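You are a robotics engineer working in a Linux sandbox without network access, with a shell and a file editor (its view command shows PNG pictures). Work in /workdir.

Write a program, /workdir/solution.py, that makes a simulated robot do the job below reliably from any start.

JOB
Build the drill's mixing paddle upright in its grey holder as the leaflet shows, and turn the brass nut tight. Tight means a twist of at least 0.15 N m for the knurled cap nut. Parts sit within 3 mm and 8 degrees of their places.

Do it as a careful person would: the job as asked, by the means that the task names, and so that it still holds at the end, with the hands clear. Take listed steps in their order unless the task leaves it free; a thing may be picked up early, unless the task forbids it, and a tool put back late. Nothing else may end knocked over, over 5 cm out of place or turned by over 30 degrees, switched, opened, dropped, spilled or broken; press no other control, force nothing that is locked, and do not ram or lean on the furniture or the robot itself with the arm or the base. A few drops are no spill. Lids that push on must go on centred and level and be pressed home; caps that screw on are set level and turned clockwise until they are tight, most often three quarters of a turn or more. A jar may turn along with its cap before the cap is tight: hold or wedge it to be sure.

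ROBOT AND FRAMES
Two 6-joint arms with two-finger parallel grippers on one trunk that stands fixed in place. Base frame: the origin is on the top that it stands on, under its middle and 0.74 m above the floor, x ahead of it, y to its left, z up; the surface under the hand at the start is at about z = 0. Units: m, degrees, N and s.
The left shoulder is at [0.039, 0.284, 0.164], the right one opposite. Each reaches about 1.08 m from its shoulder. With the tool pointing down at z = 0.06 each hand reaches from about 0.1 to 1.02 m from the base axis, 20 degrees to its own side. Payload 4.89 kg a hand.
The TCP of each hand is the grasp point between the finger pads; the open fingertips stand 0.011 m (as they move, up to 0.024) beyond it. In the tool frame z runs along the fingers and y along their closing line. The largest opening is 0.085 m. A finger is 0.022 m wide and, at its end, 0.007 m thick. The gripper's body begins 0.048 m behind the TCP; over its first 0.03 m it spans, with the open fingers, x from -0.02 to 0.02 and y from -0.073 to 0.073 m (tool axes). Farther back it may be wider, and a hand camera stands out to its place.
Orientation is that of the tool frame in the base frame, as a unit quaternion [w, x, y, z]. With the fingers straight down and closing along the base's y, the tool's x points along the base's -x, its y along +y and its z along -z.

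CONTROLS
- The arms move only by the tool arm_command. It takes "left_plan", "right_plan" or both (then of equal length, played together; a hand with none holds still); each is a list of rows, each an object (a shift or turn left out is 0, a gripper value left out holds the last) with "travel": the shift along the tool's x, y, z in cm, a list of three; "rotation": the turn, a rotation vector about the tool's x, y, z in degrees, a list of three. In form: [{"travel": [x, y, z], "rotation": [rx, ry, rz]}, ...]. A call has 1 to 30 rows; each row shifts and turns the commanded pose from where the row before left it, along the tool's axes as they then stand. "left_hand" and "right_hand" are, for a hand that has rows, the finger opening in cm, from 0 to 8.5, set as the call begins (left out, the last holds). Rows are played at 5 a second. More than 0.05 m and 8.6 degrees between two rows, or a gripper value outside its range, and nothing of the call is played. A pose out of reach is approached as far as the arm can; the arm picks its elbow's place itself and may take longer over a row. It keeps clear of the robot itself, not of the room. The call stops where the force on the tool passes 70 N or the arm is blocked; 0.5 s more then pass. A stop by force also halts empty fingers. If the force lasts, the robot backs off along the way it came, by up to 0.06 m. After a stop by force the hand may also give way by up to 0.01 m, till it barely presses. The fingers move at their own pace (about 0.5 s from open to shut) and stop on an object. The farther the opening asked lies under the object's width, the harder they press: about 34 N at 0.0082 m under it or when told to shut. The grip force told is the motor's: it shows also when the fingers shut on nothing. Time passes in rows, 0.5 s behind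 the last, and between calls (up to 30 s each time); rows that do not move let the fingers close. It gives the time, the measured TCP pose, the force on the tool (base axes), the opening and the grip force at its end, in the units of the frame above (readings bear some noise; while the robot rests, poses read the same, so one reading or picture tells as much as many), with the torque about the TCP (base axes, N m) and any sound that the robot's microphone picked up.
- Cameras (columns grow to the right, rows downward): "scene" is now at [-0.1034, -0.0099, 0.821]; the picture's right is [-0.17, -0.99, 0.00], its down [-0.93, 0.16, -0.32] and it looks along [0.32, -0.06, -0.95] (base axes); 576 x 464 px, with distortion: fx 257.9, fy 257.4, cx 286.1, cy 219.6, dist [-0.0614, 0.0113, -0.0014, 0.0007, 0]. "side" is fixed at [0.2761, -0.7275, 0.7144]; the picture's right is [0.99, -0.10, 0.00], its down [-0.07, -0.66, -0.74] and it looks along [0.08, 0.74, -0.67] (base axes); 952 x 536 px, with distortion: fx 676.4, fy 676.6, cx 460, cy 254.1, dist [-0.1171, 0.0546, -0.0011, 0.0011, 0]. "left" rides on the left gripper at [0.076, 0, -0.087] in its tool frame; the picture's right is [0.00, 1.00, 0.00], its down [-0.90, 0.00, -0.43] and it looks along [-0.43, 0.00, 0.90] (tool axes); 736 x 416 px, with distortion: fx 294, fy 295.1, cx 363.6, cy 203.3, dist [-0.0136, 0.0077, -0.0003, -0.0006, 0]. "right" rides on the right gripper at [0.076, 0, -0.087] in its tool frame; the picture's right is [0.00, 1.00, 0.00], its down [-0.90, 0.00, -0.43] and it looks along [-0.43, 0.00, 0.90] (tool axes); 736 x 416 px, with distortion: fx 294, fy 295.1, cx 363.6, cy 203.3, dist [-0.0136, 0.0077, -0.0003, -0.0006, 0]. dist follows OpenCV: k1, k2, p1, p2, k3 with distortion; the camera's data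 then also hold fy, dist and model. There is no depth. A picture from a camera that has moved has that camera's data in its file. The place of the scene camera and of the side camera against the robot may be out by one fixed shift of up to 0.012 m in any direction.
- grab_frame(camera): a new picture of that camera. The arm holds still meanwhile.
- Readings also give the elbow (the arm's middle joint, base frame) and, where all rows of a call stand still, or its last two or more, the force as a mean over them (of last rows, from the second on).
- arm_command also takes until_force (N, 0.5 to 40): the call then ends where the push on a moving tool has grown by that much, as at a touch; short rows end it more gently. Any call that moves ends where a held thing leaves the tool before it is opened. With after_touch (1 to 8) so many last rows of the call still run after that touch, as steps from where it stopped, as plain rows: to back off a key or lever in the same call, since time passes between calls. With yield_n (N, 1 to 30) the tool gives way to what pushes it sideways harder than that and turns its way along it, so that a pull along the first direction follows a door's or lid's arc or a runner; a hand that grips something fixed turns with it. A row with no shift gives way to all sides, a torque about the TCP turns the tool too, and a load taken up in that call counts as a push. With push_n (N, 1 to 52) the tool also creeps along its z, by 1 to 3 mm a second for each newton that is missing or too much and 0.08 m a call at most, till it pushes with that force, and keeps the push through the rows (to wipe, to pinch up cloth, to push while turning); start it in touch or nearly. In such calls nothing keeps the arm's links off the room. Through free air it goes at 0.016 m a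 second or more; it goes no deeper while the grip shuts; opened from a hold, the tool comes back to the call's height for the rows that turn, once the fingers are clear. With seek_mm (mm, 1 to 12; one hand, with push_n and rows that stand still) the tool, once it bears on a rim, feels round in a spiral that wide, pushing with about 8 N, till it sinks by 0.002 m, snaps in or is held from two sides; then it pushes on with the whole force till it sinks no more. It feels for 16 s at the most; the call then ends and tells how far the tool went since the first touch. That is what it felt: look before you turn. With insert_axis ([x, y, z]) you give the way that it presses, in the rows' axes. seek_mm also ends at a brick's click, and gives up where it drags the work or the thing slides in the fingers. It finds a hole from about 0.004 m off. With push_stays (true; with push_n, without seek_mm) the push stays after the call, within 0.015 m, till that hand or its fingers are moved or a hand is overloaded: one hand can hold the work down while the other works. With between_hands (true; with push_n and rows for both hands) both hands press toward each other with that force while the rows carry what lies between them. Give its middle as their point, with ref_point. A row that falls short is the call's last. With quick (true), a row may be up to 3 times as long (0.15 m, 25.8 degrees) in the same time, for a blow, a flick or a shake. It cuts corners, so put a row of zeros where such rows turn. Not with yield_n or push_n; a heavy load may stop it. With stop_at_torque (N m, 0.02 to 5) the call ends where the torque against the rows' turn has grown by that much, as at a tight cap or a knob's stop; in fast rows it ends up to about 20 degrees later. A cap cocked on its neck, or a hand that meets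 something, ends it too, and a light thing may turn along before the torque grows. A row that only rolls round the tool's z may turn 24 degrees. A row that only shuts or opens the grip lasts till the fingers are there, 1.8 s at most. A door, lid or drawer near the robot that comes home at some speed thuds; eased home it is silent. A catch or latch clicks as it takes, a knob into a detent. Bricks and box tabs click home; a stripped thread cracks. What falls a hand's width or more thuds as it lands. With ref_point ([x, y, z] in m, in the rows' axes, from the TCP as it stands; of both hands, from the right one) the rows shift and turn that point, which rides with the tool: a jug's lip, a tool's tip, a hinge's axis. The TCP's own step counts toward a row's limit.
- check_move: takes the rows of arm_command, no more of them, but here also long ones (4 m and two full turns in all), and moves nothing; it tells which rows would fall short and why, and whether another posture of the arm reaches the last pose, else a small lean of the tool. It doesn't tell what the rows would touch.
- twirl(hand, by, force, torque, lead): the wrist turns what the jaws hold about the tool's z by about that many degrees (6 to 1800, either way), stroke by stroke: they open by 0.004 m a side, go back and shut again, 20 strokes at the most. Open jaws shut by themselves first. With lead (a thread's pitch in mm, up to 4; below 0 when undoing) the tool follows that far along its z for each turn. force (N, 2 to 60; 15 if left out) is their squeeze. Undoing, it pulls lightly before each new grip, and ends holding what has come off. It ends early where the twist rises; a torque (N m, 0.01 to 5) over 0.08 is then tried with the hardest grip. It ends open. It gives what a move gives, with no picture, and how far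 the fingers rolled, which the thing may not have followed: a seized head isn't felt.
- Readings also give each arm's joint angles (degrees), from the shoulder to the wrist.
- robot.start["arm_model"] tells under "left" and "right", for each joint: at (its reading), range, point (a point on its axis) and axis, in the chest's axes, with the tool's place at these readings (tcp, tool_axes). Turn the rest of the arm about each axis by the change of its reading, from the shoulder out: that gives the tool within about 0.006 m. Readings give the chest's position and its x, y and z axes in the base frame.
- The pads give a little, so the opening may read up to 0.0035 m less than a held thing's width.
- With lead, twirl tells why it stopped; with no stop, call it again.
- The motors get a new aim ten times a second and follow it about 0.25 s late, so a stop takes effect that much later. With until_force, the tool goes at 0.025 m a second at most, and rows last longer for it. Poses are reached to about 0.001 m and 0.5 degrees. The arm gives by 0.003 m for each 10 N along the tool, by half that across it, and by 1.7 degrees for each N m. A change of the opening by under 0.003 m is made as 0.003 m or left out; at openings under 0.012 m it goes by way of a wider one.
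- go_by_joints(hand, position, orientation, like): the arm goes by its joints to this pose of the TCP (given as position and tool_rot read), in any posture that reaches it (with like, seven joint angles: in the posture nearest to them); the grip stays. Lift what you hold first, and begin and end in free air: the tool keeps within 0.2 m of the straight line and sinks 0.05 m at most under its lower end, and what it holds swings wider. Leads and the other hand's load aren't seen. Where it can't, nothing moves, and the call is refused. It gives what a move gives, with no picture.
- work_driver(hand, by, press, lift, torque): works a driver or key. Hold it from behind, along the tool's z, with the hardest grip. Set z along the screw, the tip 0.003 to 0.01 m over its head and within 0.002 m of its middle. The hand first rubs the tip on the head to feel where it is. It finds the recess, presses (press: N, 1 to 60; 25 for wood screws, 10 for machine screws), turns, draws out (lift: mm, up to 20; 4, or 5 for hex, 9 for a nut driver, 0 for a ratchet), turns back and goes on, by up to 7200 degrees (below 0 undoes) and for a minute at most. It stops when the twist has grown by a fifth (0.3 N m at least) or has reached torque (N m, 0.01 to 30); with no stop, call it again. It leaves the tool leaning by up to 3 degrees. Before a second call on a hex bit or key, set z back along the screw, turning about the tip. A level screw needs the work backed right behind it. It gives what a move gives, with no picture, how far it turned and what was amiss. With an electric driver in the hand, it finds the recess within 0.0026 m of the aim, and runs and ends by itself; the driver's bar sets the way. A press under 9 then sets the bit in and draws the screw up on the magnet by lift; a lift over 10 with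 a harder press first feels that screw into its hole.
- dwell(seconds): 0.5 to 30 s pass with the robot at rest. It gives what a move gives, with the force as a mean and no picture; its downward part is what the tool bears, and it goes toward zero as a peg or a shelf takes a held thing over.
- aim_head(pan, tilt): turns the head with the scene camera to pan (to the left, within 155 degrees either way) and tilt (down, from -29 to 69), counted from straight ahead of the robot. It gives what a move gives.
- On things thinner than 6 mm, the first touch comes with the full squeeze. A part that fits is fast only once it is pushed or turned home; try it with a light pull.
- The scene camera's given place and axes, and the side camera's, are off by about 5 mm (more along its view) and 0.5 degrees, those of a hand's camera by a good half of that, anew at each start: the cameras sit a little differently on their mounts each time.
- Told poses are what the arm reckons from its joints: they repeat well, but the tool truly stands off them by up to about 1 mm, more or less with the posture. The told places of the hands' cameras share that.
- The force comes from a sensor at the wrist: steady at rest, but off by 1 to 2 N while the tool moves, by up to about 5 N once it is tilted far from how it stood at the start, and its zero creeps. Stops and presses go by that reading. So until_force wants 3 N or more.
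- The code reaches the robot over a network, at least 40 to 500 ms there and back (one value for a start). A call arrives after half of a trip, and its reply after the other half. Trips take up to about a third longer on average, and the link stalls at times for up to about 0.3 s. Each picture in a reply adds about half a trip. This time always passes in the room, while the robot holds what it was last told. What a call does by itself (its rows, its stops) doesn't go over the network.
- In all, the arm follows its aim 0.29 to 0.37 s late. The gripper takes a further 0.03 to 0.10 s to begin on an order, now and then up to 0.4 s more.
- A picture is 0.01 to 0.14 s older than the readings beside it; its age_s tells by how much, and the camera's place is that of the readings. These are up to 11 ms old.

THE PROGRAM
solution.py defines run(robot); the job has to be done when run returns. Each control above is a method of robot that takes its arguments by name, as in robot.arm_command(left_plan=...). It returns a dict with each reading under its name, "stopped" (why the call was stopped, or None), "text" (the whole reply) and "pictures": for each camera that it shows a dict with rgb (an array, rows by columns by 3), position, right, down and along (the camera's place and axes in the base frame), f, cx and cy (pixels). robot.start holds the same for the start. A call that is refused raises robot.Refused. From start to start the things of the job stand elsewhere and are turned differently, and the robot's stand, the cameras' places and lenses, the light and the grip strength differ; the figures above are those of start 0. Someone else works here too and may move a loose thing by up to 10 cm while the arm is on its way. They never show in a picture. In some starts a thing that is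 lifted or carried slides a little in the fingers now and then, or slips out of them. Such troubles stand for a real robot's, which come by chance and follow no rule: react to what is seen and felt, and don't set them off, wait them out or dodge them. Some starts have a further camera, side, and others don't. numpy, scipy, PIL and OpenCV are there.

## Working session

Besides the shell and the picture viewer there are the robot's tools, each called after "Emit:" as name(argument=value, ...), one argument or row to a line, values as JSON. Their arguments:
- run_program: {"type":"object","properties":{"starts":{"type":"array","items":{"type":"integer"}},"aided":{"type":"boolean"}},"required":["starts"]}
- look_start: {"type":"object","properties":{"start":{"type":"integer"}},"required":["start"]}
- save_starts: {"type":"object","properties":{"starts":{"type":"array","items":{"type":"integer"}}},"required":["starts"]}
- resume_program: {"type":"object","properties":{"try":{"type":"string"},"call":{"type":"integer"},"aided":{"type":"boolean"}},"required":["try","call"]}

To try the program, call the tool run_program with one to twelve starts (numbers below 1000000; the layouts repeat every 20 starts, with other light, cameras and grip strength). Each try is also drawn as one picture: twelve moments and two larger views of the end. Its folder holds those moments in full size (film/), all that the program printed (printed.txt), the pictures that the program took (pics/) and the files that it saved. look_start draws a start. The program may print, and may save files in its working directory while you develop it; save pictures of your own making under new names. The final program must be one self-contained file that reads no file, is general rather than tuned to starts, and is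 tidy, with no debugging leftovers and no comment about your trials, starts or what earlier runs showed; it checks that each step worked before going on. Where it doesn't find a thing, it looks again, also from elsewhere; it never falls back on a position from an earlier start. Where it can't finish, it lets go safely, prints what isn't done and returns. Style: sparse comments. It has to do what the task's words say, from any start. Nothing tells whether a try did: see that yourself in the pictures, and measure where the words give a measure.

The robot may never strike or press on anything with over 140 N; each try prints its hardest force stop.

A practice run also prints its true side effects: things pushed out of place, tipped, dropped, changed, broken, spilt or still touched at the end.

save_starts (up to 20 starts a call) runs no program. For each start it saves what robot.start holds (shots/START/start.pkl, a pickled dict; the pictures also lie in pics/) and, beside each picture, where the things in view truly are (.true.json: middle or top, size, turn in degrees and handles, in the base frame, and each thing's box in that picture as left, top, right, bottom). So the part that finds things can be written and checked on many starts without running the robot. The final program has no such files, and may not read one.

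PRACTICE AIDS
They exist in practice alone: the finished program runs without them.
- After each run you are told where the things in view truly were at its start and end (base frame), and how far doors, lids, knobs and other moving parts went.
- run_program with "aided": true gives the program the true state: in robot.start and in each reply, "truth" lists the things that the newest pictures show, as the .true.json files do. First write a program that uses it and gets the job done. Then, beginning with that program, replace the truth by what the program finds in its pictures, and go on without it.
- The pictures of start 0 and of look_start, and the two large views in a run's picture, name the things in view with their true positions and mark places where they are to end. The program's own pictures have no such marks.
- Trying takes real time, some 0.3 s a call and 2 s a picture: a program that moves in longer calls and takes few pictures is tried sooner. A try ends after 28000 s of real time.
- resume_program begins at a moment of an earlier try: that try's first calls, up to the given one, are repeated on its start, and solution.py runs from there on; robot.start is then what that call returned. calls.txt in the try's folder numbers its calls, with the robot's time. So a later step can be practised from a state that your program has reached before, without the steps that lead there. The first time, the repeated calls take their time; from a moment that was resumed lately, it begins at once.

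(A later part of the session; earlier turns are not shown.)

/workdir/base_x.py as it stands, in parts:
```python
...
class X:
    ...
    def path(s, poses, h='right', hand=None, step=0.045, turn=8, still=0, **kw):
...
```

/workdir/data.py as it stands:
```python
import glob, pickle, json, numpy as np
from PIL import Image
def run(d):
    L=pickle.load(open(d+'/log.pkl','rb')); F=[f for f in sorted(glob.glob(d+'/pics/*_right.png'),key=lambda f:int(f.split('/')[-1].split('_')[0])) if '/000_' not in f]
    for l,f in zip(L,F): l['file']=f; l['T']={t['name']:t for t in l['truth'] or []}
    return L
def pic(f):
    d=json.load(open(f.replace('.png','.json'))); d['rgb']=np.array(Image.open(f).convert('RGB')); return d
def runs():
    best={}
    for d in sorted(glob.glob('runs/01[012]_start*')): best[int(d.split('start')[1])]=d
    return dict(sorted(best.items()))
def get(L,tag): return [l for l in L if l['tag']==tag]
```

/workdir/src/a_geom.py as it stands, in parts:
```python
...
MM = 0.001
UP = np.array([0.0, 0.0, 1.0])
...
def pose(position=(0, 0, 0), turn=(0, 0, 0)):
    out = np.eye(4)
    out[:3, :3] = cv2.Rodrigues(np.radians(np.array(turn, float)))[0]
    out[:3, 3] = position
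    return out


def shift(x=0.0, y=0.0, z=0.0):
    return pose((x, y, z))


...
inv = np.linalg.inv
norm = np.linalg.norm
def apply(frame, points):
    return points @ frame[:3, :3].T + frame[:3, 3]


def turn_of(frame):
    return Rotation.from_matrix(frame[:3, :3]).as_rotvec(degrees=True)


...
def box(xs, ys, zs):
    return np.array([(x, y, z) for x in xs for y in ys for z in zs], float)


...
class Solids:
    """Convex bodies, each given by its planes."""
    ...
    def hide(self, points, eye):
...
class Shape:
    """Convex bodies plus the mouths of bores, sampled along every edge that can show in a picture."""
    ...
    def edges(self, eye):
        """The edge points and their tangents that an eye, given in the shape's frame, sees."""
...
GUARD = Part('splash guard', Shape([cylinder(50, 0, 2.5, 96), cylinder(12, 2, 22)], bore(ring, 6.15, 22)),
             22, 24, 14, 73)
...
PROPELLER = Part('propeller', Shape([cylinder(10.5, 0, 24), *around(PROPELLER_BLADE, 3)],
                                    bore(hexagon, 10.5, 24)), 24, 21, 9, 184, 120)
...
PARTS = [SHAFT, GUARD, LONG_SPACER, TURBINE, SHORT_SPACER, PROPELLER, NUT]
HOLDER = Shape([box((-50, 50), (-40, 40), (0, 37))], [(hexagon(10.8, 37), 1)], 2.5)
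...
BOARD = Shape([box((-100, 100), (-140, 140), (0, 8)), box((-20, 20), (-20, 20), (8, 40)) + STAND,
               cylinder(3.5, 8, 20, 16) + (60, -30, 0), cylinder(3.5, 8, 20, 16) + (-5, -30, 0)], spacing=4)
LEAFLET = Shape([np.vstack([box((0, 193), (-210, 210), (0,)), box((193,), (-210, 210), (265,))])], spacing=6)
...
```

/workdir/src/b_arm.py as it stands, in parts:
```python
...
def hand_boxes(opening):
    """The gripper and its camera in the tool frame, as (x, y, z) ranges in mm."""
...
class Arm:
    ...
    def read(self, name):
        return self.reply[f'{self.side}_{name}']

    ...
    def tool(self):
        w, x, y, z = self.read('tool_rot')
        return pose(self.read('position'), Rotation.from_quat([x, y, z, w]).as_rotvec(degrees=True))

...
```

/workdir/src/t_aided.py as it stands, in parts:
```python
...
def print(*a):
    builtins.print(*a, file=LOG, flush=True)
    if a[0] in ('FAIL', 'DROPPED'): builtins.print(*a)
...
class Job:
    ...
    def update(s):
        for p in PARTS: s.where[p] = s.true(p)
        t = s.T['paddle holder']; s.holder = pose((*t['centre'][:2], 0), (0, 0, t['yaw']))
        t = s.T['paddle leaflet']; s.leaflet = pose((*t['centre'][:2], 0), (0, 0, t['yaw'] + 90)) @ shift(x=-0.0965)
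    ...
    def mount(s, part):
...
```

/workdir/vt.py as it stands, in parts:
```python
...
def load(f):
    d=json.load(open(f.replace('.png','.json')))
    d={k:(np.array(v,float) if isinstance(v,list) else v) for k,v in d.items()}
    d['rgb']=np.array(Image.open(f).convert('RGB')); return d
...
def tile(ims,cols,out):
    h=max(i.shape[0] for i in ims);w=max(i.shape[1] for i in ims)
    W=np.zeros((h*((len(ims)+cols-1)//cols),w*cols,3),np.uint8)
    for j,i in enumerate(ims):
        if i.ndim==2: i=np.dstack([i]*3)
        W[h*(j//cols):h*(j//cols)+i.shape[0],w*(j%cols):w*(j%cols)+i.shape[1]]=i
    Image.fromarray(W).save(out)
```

View /workdir/v/a.png

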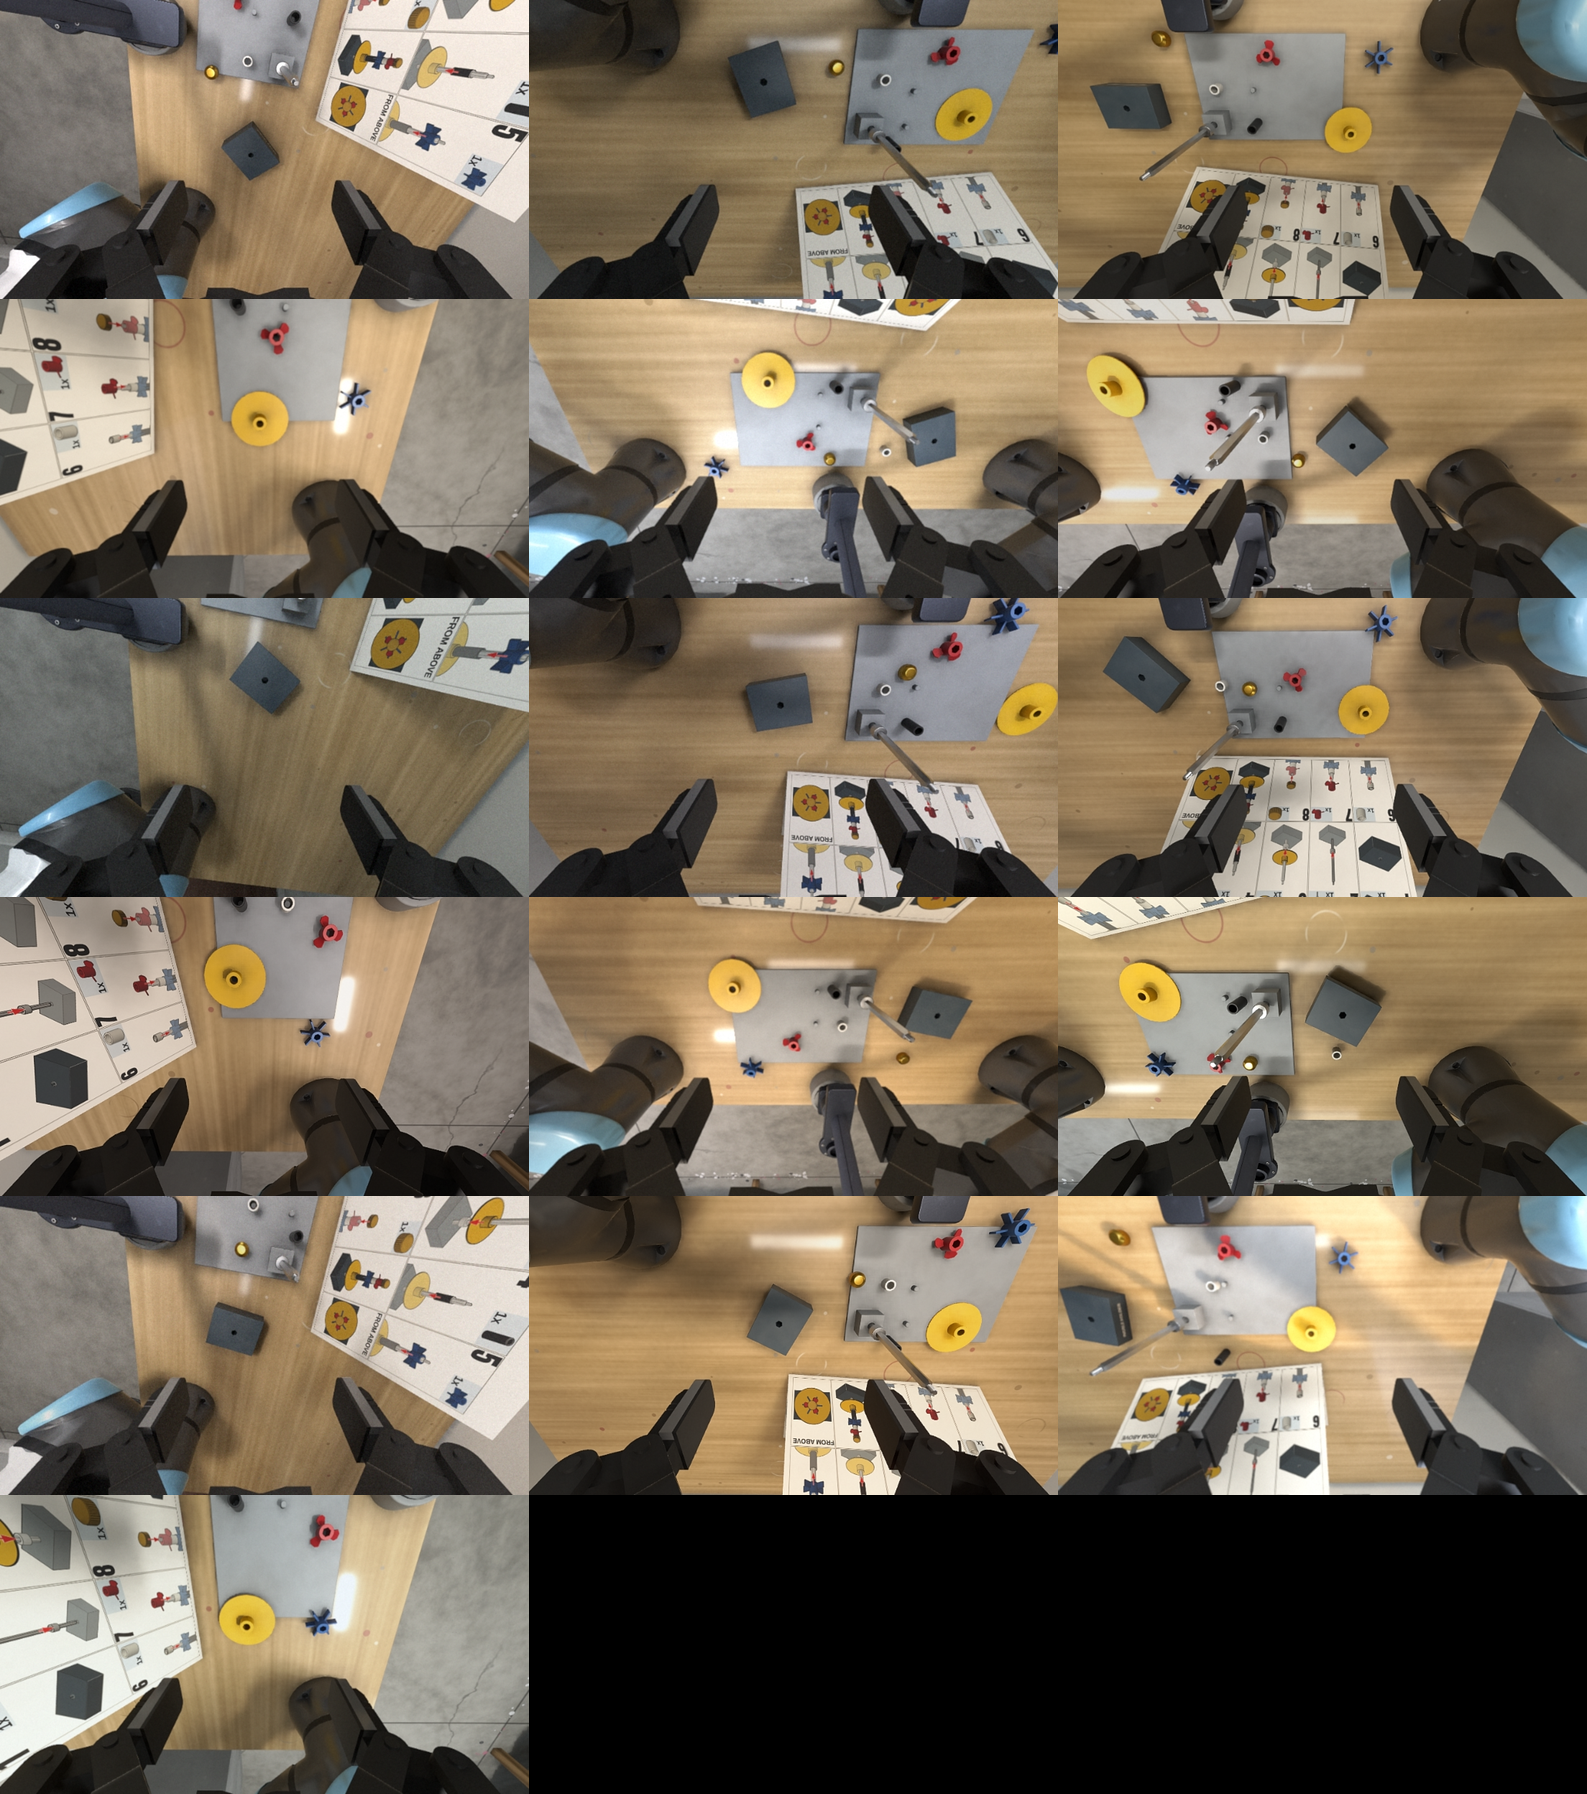

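```bash
cd /workdir && cat > src/c_fit.py <<'E'
# ---------------------------------------------------------------- fitting shapes to pictures

def sample(image, pixels):
    """Bilinear look-up at an array of pixels; zero outside the picture."""
    flat = pixels.reshape(-1, 2).astype(np.float32)
    padded = np.resize(flat, (len(flat) // 1024 + 1, 1024, 2))
    values = cv2.remap(image, padded, None, cv2.INTER_LINEAR).reshape(-1, *image.shape[2:])
    return values[:len(flat)].reshape(*pixels.shape[:-1], *image.shape[2:])


class View:
    """One picture of the hand camera. The mount is the camera's offset from its told place."""

    def __init__(self, picture, tool, opening, mount):
        self.told = np.eye(4)
        self.told[:3] = np.array([picture[key] for key in ('right', 'down', 'along', 'position')]).T
        self.focal = np.array([picture['f'], picture.get('fy', picture['f'])])
        self.centre = np.array([picture['cx'], picture['cy']])
        self.distortion = picture.get('dist', [0] * 5)
        self.tool, self.mount = tool, mount
        self.rgb = cv2.GaussianBlur(np.asarray(picture['rgb'], np.float32), (0, 0), 0.7)
        tone = np.log(self.rgb + 20)
        self.slopes = [cv2.Sobel(tone, cv2.CV_32F, *order, scale=1 / 8) for order in ((1, 0), (0, 1))]
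        self.hand = [apply(tool, box(*ranges) * MM) for ranges in hand_boxes(opening)[:8]]

    @property
    def camera(self):
        return self.told @ self.mount

    def project(self, points):
        local = apply(inv(self.camera), points)
        depth = np.maximum(local[..., 2], 0.01)
        x, y = np.clip(local[..., 0] / depth, -3, 3), np.clip(local[..., 1] / depth, -3, 3)
        k1, k2, p1, p2, k3 = self.distortion
        r = x * x + y * y
        radial = 1 + r * (k1 + r * (k2 + r * k3))
        return self.centre + self.focal * np.stack([x * radial + 2 * p1 * x * y + p2 * (r + 2 * x * x),
                                                    y * radial + p1 * (r + 2 * y * y) + 2 * p2 * x * y], -1)

    def inside(self, pixels, border=3):
        return ((pixels > border) & (pixels < np.array(self.rgb.shape[1::-1]) - 1 - border)).all(-1)

    def outline(self, shape, frame, screens=()):
        """Visible edge points of a placed shape: places, pixels and the edges' normals in the picture."""
        eye = self.camera[:3, 3]
        points, tangents = shape.edges(apply(inv(frame), eye))
        points, tangents = apply(frame, points), tangents @ frame[:3, :3].T
        pixels = self.project(points)
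        along = self.project(points + tangents * MM) - pixels
        length = norm(along, axis=1)
        scale = self.focal[0] * MM / norm(points - eye, axis=1)
        keep = self.inside(pixels) & (length > 0.15 * scale)
        keep[keep] = ~Solids([*map(box_planes, self.hand), *screens]).hide(points[keep], eye)
        return points[keep], pixels[keep], (along[keep] / length[keep, None])[:, ::-1] * (1, -1)

    def contrast(self, pixels, normals):
        across = sum(sample(self.slopes[k], pixels) * normals[..., k, None] for k in range(2))
        lengthwise = sum(sample(self.slopes[k], pixels) * normals[..., 1 - k, None] * (1 - 2 * k) for k in range(2))
        return np.maximum(norm(across, axis=-1) - 0.7 * norm(lengthwise, axis=-1), 0)

    def nearest_edges(self, pixels, normals, reach):
        """For each point the offset along its normal to the best edge, and that edge's weight."""
        offsets = np.arange(-reach - 0.5, reach + 0.51, 0.5)
        profile = self.contrast(pixels[:, None] + offsets[:, None] * normals[:, None], normals[:, None])
        before, here, after = profile[:, :-2], profile[:, 1:-1], profile[:, 2:]
        weight = np.where((here >= before) & (here > after), here ** 2 / (here ** 2 + EDGE_LEVEL ** 2), 0)
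        best = (weight * np.exp(-(offsets[1:-1] / reach) ** 2)).argmax(1)
        before, here, after, weight = (a[np.arange(len(best)), best] for a in (before, here, after, weight))
        return offsets[best + 1] + 0.25 * (before - after) / np.minimum(before - 2 * here + after, -1e-9), weight


def box_planes(corners):
    sides = corners[[4, 2, 1]] - corners[0]
    sides /= norm(sides, axis=1)[:, None]
    return np.vstack([np.c_[sides, -sides @ corners[7]], np.c_[-sides, sides @ corners[0]]])


EDGE_LEVEL = 0.04
ON_TABLE = (20, 20, 0.02, 0.02, 0.02, 10)
LOOSE = (10, 10, 10, 15, 15, 15)


class Fit:
    """A shape whose pose is being fitted; slack gives the mm and degrees it may move about the pivot's axes."""

    def __init__(self, shape, frame, slack, pivot=None, screens=()):
        self.shape, self.screens = shape, screens
        self.pivot = frame if pivot is None else pivot
        self.local = inv(self.pivot) @ frame
        self.slack = np.array(slack) * np.repeat([MM, np.pi / 180], 3)
        self.change = np.zeros(6)
        self.support, self.count = 0.0, 0

    @property
    def frame(self):
        return self.pivot @ pose(self.change[:3], np.degrees(self.change[3:])) @ self.local


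def refine(fits, views, reaches=(4, 3, 2, 2, 1.5, 1.5), mount=None):
    """Pulls the shapes' edges onto those in the views; a mount that is given is fitted along, in place."""
    for reach in reaches:
        unknown = 6 * len(fits) + 6
        slopes, gaps, weights = [np.zeros((0, unknown))], [[]], [[]]
        for k, fit in enumerate(fits):
            agree = []
            for view in views:
                points, pixels, normals = view.outline(fit.shape, fit.frame, fit.screens)
                if not len(points):
                    continue
                gap, weight = view.nearest_edges(pixels, normals, reach)
                seen = apply(inv(view.camera), points)
                push = normals * view.focal / seen[:, 2:]
                push = np.c_[push, -(push * seen[:, :2]).sum(1) / seen[:, 2]]
                own = push @ (inv(view.camera) @ fit.pivot)[:3, :3]
                slope = np.zeros((len(points), unknown))
                slope[:, 6 * k:6 * k + 6] = np.c_[own, np.cross(apply(inv(fit.pivot), points) - fit.change[:3], own)]
                if mount is not None:
                    slope[:, -6:] = -np.c_[push, np.cross(seen, push)]
                slopes.append(slope), gaps.append(gap), weights.append(weight)
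                agree.extend(weight * np.exp(-gap ** 2))
            fit.support, fit.count = np.sum(agree) / max(len(agree), 1), len(agree)
        slopes, gaps, weights = np.vstack(slopes), np.concatenate(gaps), np.concatenate(weights)
        offset = np.zeros(6) if mount is None else np.r_[mount[:3, 3], np.radians(turn_of(mount))]
        state = np.concatenate([fit.change for fit in fits] + [offset])
        stiffness = np.concatenate([fit.slack for fit in fits] + [[4 * MM] * 3 + [0.01] * 3]) ** -2.0
        step = np.zeros(unknown)
        for width in np.geomspace(reach, reach / 3.5, 4):
            trusted = slopes.T * weights / (1 + ((gaps - slopes @ step) / width) ** 2) ** 2
            step = np.linalg.solve(trusted @ slopes + np.diag(stiffness), trusted @ gaps - stiffness * state)
        for k, fit in enumerate(fits):
            fit.change = fit.change + step[6 * k:6 * k + 6]
        if mount is not None:
            mount[:] = mount @ pose(step[-6:-3], np.degrees(step[-3:]))
    return fits[0]

E
cat > dev.py <<'E'
import data, time
src=''.join(open('src/'+f).read() for f in ('a_geom.py','b_arm.py','c_fit.py'))
import os
if os.path.exists('src/d_find.py'): src+=open('src/d_find.py').read()
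exec(src)
from vt import tile
np.set_printoptions(suppress=True,precision=2,linewidth=200)
TRUE = {'shaft': 'paddle shaft', 'splash guard': 'splash guard', 'long spacer': 'long spacer', 'turbine': 'six-blade turbine', 'short spacer': 'short spacer', 'propeller': 'three-blade propeller', 'cap nut': 'knurled cap nut'}
def true(T,part):
    t=T[TRUE[part.name]]; f=pose((*t['centre'][:2],t['centre'][2]-part.height/2),(0,0,t['yaw']))
    return f@shift(x=-0.0033) if part is PROPELLER else f
def fixtures(L):
    T={}
    for l in L[:6]: T.update(l['T'])
    t=T['paddle holder']; h=pose((*t['centre'][:2],0),(0,0,t['yaw']))
    t=T['paddle leaflet']; lf=pose((*t['centre'][:2],0),(0,0,t['yaw']+90))@shift(x=-0.0965)
    return T,h,shift(0.17,T['paddle shaft']['centre'][1]+0.105),lf
def view(l,mount): return View(data.pic(l['file']),l['tool'],l['opening'],mount)
def draw(v,items,centre=None,half=40,zoom=6,gamma=0.6,dots=True):
    im=data_rgb(v)
    if centre is None: c=np.array([368,208]); hw,hh=368,208
    else: c=v.project(np.array(centre)); hw=hh=half
    o=c-(hw,hh); M=np.array([[zoom,0,-zoom*o[0]],[0,zoom,-zoom*o[1]]],float)
    out=cv2.warpAffine(im,M,(int(2*hw*zoom),int(2*hh*zoom)),flags=cv2.INTER_CUBIC)
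    out=(np.clip(out/255,0,1)**gamma*255).astype(np.uint8)
    for shape,frame in items if dots else ():
        _,px,_=v.outline(shape,frame)
        for p in (px-o)*zoom: cv2.circle(out,(int(round(p[0])),int(round(p[1]))),1,(0,255,0),-1)
    return out
def data_rgb(v): return v.rgb
E
cat > t1.py <<'E'
from dev import *
M={}
for n,d in data.runs().items():
    L=data.run(d); T,h,b,lf=fixtures(L); mount=np.eye(4); V=[view(l,mount) for l in L[:6]]
    t=time.time()
    F=[Fit(HOLDER,h,ON_TABLE),Fit(BOARD,b,ON_TABLE)]
    refine(F,V,(8,6,4,3,2,1.5,1.5),mount); M[n]=mount
    print(n,'mount',mount[:3,3]*1000,turn_of(mount),'holder',F[0].change[:2]*1000,np.degrees(F[0].change[5]).round(2),round(F[0].support,2),'board',F[1].change[:2]*1000,np.degrees(F[1].change[5]).round(2),round(F[1].support,2),round(time.time()-t,1))
    if n==7: tile([draw(v,[(HOLDER,F[0].frame),(BOARD,F[1].frame),(LEAFLET,lf)],zoom=2,gamma=.8) for v in (V[1],V[4])],1,'v/a.png')
import pickle; pickle.dump(M,open('mounts.pkl','wb'))
E
python t1.py
```

```text
1 mount [ 1.59 -0.41 -3.37] [-0.11 -0.12  0.07] holder [-0.03  1.08] 0.09 0.81 board [-0.26 -0.55] 0.23 0.49 0.1
2 mount [-2.64 -2.29  1.26] [-0.41  0.26 -0.26] holder [-1.07 -1.21] 0.13 0.73 board [-0.94 -0.61] 0.01 0.55 0.1
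3 mount [ 0.5  -3.88 -4.53] [-0.23 -0.01  0.13] holder [ 0.12 -0.43] 0.37 0.76 board [0.1  0.22] -0.04 0.51 0.1
4 mount [ 0.4   1.36 -0.42] [ 0.27 -0.04  0.26] holder [ 0.15 -0.32] -0.34 0.75 board [0.13 0.33] 0.07 0.5 0.1
5 mount [ 0.79  1.73 -2.71] [-0.05 -0.16  0.04] holder [0.6  0.27] 0.27 0.74 board [0.73 0.6 ] -0.09 0.5 0.1
6 mount [-0.03 -0.7  -3.17] [-0.01  0.21  0.14] holder [0.6  0.52] 0.26 0.71 board [ 0.61 -0.41] -0.03 0.52 0.1
7 mount [-2.71 -3.5   0.16] [-0.24 -0.07 -0.09] holder [0.29 0.1 ] 0.32 0.81 board [0.42 1.3 ] -0.11 0.55 0.1
8 mount [-0.78  0.32  0.43] [-0.31  0.12  0.09] holder [ 0.81 -0.51] -0.38 0.8 board [0.02 1.28] 0.02 0.53 0.1
9 mount [ 0.05 -3.05 -1.52] [ 0.04 -0.12  0.29] holder [-0.21 -0.6 ] 0.46 0.78 board [0.52 0.56] -0.06 0.54 0.1
10 mount [-1.2  -0.53 -0.5 ] [-0.1   0.27 -0.18] holder [ 0.86 -0.01] 0.49 0.82 board [ 0.45 -0.64] -0.04 0.52 0.1
11 mount [ 2.93 -0.17 -3.03] [-0.26  0.3   0.14] holder [ 0.03 -0.91] -0.42 0.76 board [-0.55  0.47] -0.13 0.5 0.1
12 mount [-1.19  0.06 -2.4 ] [-0.31 -0.45  0.04] holder [0.81 0.38] 0.52 0.79 board [ 0.98 -0.32] -0.17 0.53 0.1
13 mount [-0.12 -1.33 -4.02] [-0.26  0.04  0.03] holder [ 0.11 -0.31] 0.05 0.76 board [-0.37  0.13] 0.07 0.54 0.1
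14 mount [ 0.77 -0.99  2.24] [-0.01  0.02 -0.16] holder [ 0.5  -0.49] -0.31 0.82 board [0.88 0.05] -0.08 0.53 0.1
15 mount [1.4  0.1  0.43] [-0.03 -0.04  0.17] holder [-0.92  0.28] 0.11 0.72 board [0.36 0.87] 0.03 0.53 0.1
16 mount [ 3.8  -1.6  -3.51] [-0.15 -0.1  -0.24] holder [0.99 0.26] -0.23 0.8 board [0.44 1.07] -0.0 0.52 0.1
```

View /workdir/v/a.png

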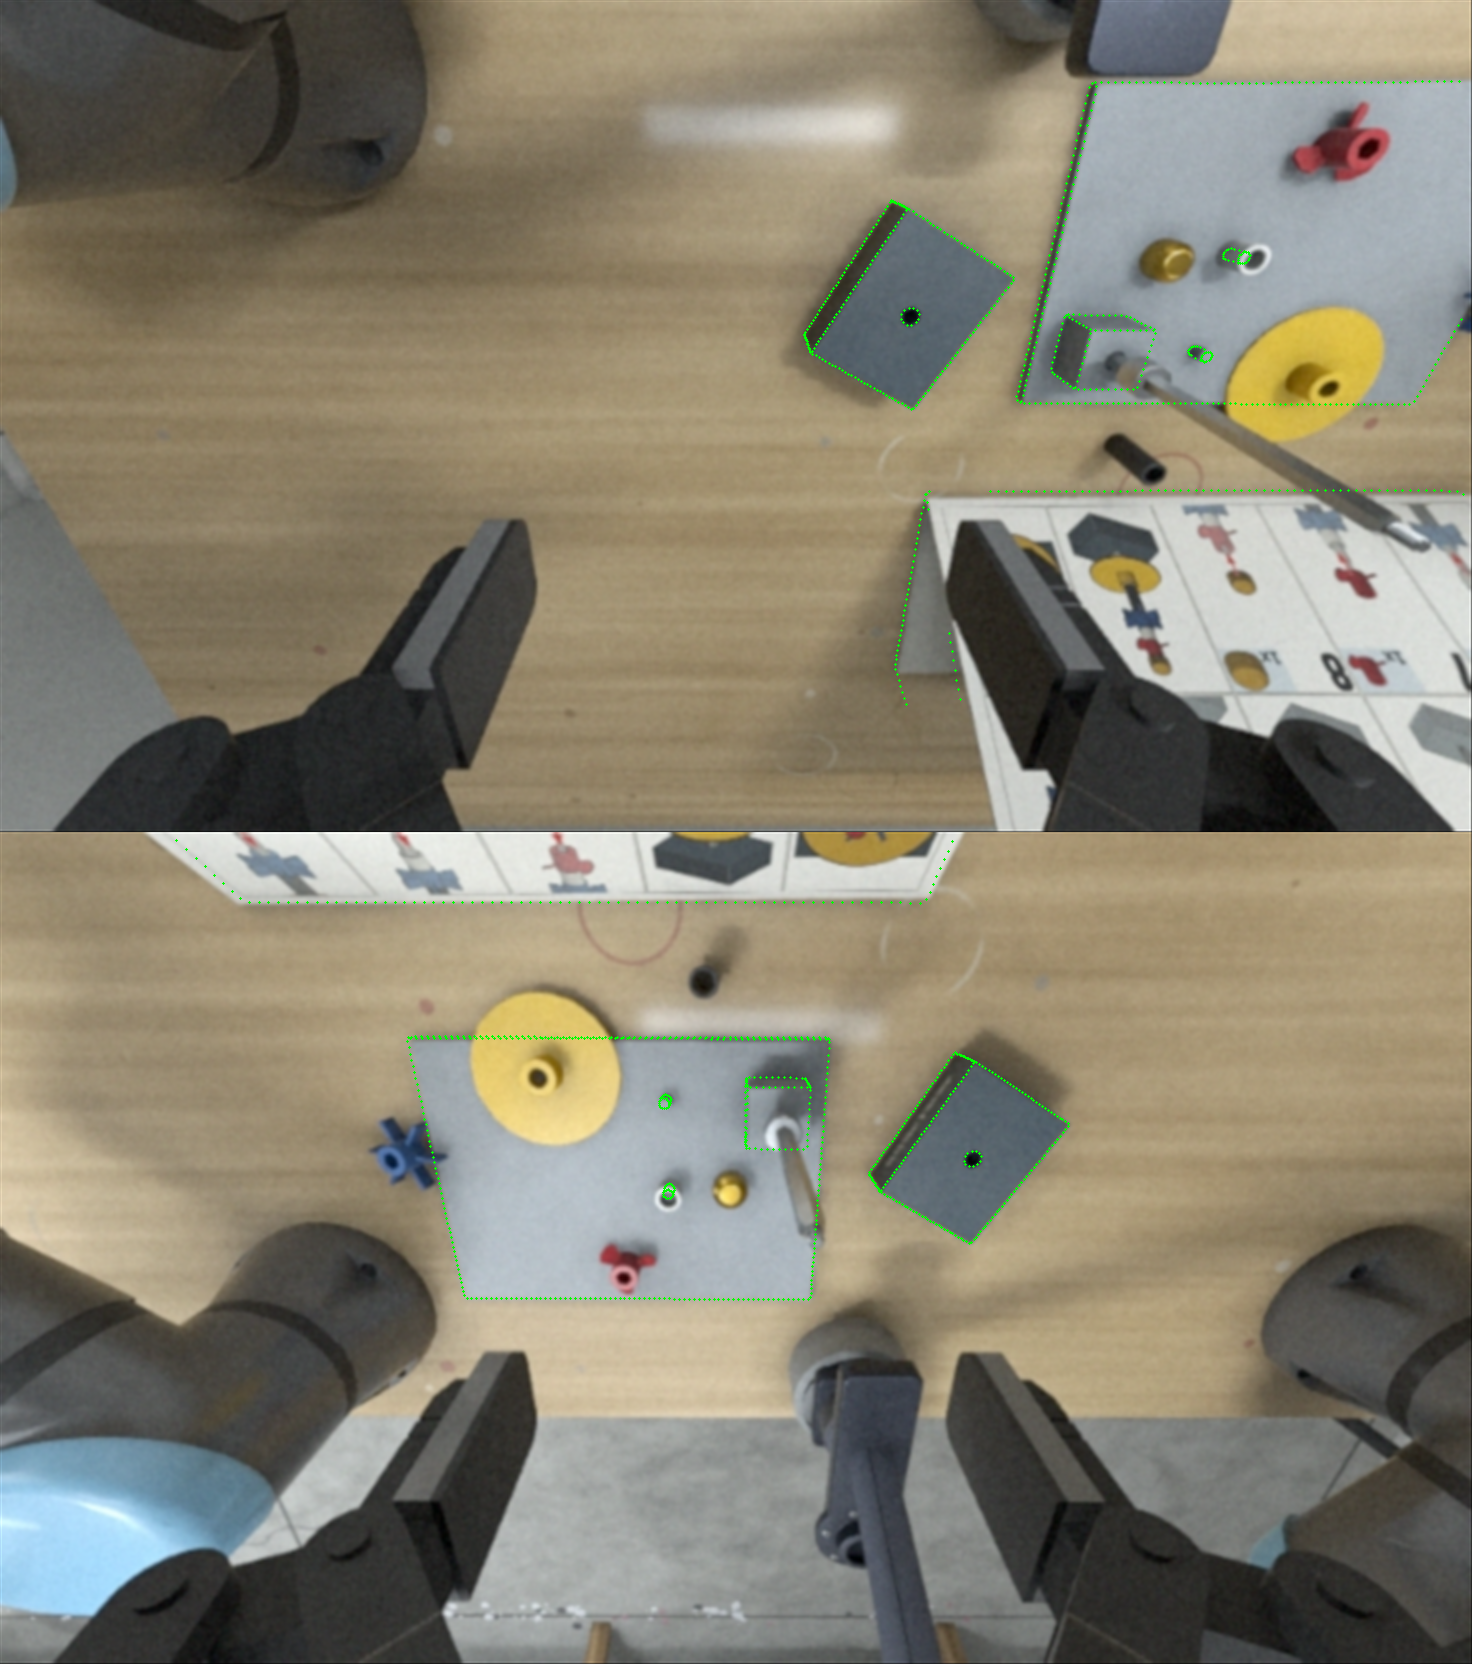

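```bash
cd /workdir && cat > t2.py <<'E'
from dev import *
import pickle
M=pickle.load(open('mounts.pkl','rb'))
PAD=Shape([box((-11,11),(42.6,49.6),(-26.5,11)),box((-11,11),(-49.6,-42.6),(-26.5,11))])
A=[];ims=[]
for n,d in data.runs().items():
    L=data.run(d)
    A+= [inv(l['tool'])@view(l,M[n]).told for l in L[:6]]
N=pose(np.mean([a[:3,3] for a in A],0),np.mean([turn_of(a) for a in A],0)); print(N[:3,3]*1000,np.std([a[:3,3] for a in A],0)*1000,N[:3,:3]*1000,turn_of(N))
for n,d in data.runs().items():
    L=data.run(d); V=[view(l,M[n]) for l in L[1:3]]; out=[]
    for v in V:
        v.hand=[apply(shift(z=5),box((0,1),(0,1),(0,1)))]
        f=refine([Fit(PAD,v.told@inv(N),(5,5,5,.01,.01,.01))],[v],(4,3,2,1.5,1.5)); out+=[f.change[:3]*1000,round(f.support,2)]
    print(n,*out)
    if n in (2,7,15): ims+=[draw(v,[(PAD,f.frame)],apply(f.frame,np.array([0,s*.046,-.008])),half=75,zoom=3.3) for s in (-1,1)]
tile([ims[i] for i in (0,2,4,1,3,5)],3,'v/a.png')
E
python t2.py
```

```text
[ 76.32  -0.01 -86.35] [0.32 0.36 0.25] [[   0.05 -902.76 -430.15]
 [1000.     -0.15    0.44]
 [  -0.46 -430.15  902.76]] [-20.   -19.96  88.38]
1 [ 1.    0.25 -1.16] 0.52 [ 0.93  0.32 -1.18] 0.52
2 [ 0.92 -0.11 -1.83] 0.53 [ 0.99  0.01 -1.93] 0.51
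3 [ 1.65 -0.11 -1.67] 0.56 [ 1.69 -0.01 -1.66] 0.51
4 [ 0.72 -0.2  -2.12] 0.53 [ 0.71 -0.23 -0.62] 0.34
5 [ 1.06 -0.04 -1.79] 0.5 [ 1.18  0.08 -1.93] 0.45
6 [ 1.91 -0.16 -1.52] 0.54 [ 1.81 -0.12 -1.53] 0.53
7 [ 0.78  0.03 -1.1 ] 0.54 [ 0.88  0.13 -1.3 ] 0.52
8 [ 0.53 -0.15 -1.96] 0.56 [ 0.42 -0.08 -2.  ] 0.52
9 [ 1.29 -0.   -1.34] 0.58 [ 1.31  0.05 -1.37] 0.52
10 [ 0.88 -0.11 -0.95] 0.6 [ 0.95 -0.03 -0.95] 0.57
11 [ 0.72  0.33 -1.85] 0.5 [ 0.7   0.4  -1.85] 0.49
12 [ 1.09  0.   -1.28] 0.58 [ 1.15  0.06 -1.32] 0.54
13 [ 1.22 -0.4  -1.85] 0.57 [ 1.3  -0.32 -1.91] 0.56
14 [ 0.4   0.21 -0.32] 0.57 [ 0.42  0.25 -0.36] 0.54
15 [ 0.42  0.26 -1.85] 0.47 [ 0.39  0.35 -1.84] 0.46
16 [ 1.42 -0.08 -0.54] 0.37 [ 1.35 -0.07 -0.2 ] 0.33
```

View /workdir/v/a.png

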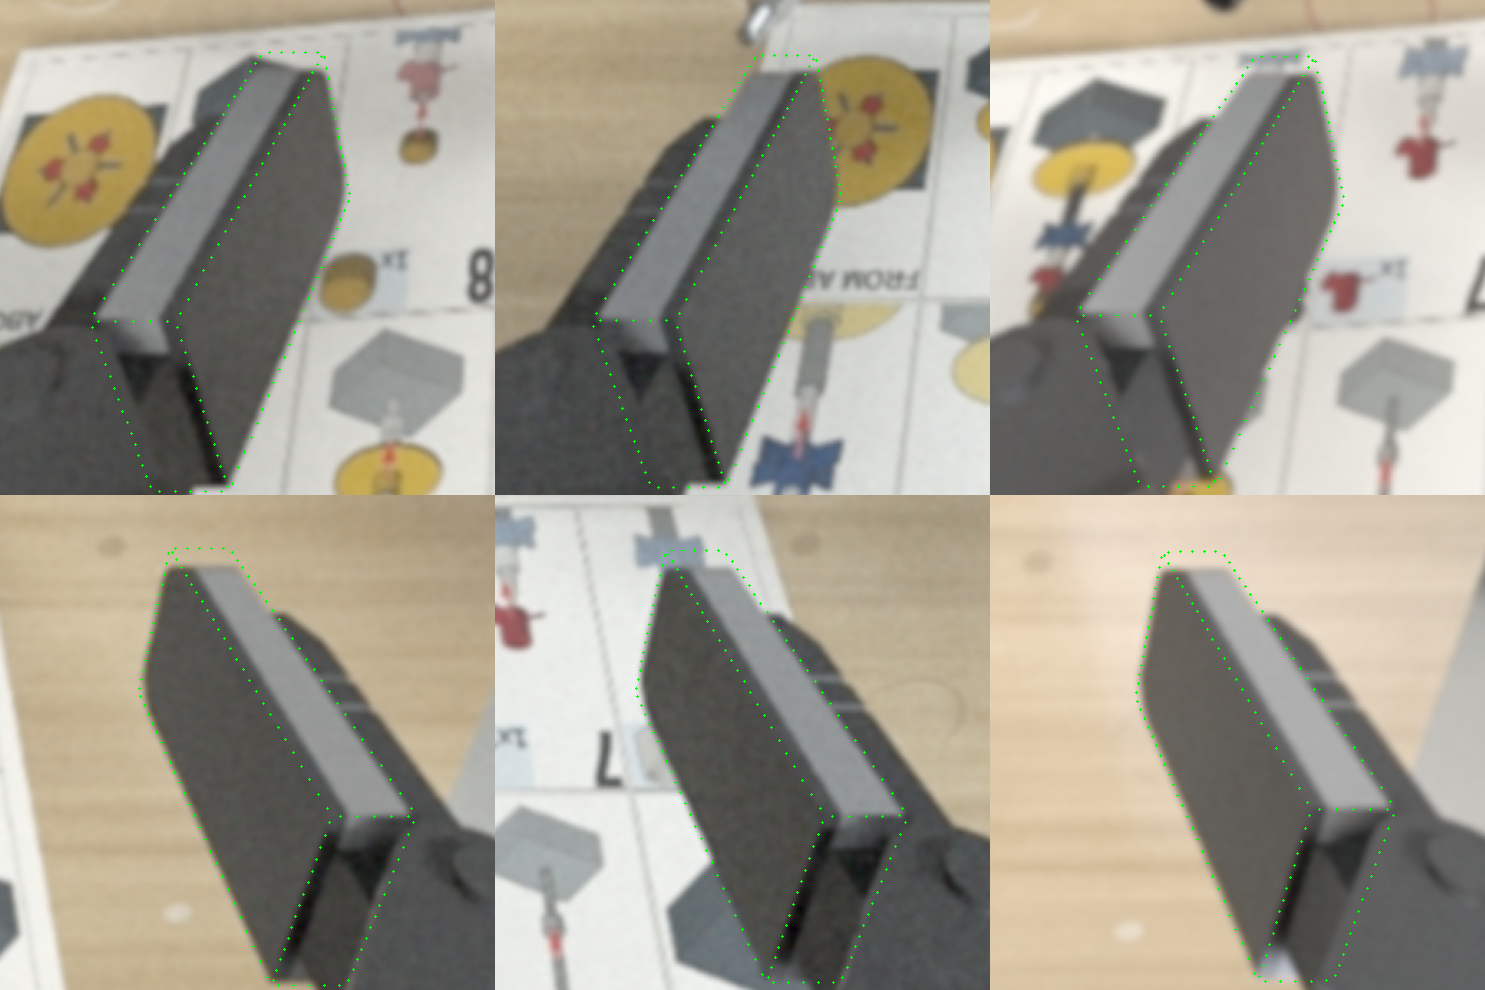

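```bash
cd /workdir && python - <<'E'
s=open('src/c_fit.py').read()
s=s.replace("""        tone = np.log(self.rgb + 20)
        self.slopes = [cv2.Sobel(tone, cv2.CV_32F, *order, scale=1 / 8) for order in ((1, 0), (0, 1))]
""","""        self.slopes = [cv2.Sobel(self.rgb, cv2.CV_32F, *order, scale=1 / 8) for order in ((1, 0), (0, 1))]
        self.level = cv2.GaussianBlur(self.rgb.mean(2), (0, 0), 3) + 20
""")
s=s.replace("""normals[:, None], normals[:, None])
""","""normals[:, None], normals[:, None])
        profile /= sample(self.level, pixels)[:, None]
""")
open('src/c_fit.py','w').write(s)
E
python t1.py | cut -c1-60; cat > t3.py <<'E'
from dev import *
import pickle
M=pickle.load(open('mounts.pkl','rb')); ims=[]
for n in (2,4):
    L=data.run(data.runs()[n])
    for part in PARTS[1:]:
        l=data.get(L,part.name+':pre')[-1]; l0=data.get(L,part.name+':side')[-1]; v=view(l,M[n]); v0=view(l0,M[n])
        f=refine([Fit(part.shape,true(l['T'],part),LOOSE)],[v,v0]); print(part.name,f.change[:3]*1000,np.degrees(f.change[3:]),round(f.support,2))
        h=55 if part is not GUARD else 95
        ims.append(draw(v,[(part.shape,f.frame)],apply(f.frame,UP*part.height/2),half=h,zoom=190/h))
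tile(ims,4,'v/a.png')
E
python t3.py
```

```text
1 mount [ 1.74 -0.76 -3.01] [-0.14 -0.13  0.07] holder [0.08
2 mount [-2.66 -2.2   1.38] [-0.39  0.26 -0.26] holder [-1.1
3 mount [ 0.35 -4.33 -4.52] [-0.28  0.01  0.14] holder [ 0.1
4 mount [ 0.42  0.69 -0.3 ] [ 0.18 -0.05  0.24] holder [ 0.1
5 mount [ 0.78  1.47 -2.57] [-0.07 -0.16  0.05] holder [0.45
6 mount [-0.02 -0.65 -3.04] [-0.    0.21  0.15] holder [0.61
7 mount [-2.6  -3.93  0.39] [-0.29 -0.09 -0.09] holder [0.35
8 mount [-0.54 -0.45  0.64] [-0.4   0.08  0.09] holder [ 0.8
9 mount [ 0.15 -3.96 -1.41] [-0.07 -0.13  0.28] holder [-0.1
10 mount [-1.36 -0.99 -0.51] [-0.16  0.29 -0.17] holder [ 0.
11 mount [ 2.88 -0.53 -2.93] [-0.3   0.31  0.16] holder [ 0.
12 mount [-1.16 -0.52 -2.25] [-0.38 -0.45  0.05] holder [0.7
13 mount [-0.3  -1.85 -3.78] [-0.32  0.05  0.03] holder [ 0.
14 mount [ 0.72 -1.41  2.35] [-0.06  0.03 -0.17] holder [ 0.
15 mount [ 1.41 -0.3   0.33] [-0.08 -0.03  0.16] holder [-0.
16 mount [ 3.66 -2.55 -3.55] [-0.28 -0.08 -0.25] holder [0.9
splash guard [ 0.55 -1.06 -0.15] [ 0.31  0.18 -0.55] 0.79
long spacer [0.97 0.56 0.21] [-0.5   0.88 -3.65] 0.67
turbine [1.26 1.23 0.29] [0.4  0.38 0.08] 0.68
short spacer [-0.45  1.09  0.64] [-0.59  0.27  1.12] 0.8
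propeller [ 0.91 -1.04 -0.04] [ 0.26 -0.85  0.64] 0.52
cap nut [-1.1   0.04 -1.42] [3.36 0.45 0.46] 0.74
splash guard [-0.27  0.46  0.29] [-0.49  0.41 -0.71] 0.73
long spacer [ 0.22  0.69 -0.98] [ 0.64  0.61 -7.09] 0.69
turbine [0.5  0.54 1.2 ] [-0.    0.   -0.24] 0.65
short spacer [-2.57 -1.62  0.58] [-4.98  7.   -0.07] 0.82
propeller [-0.86  0.09 -0.38] [ 0.41  1.71 -0.47] 0.55
cap nut [ 1.16 -0.19 -2.44] [-0.72 -2.59  3.37] 0.75
```

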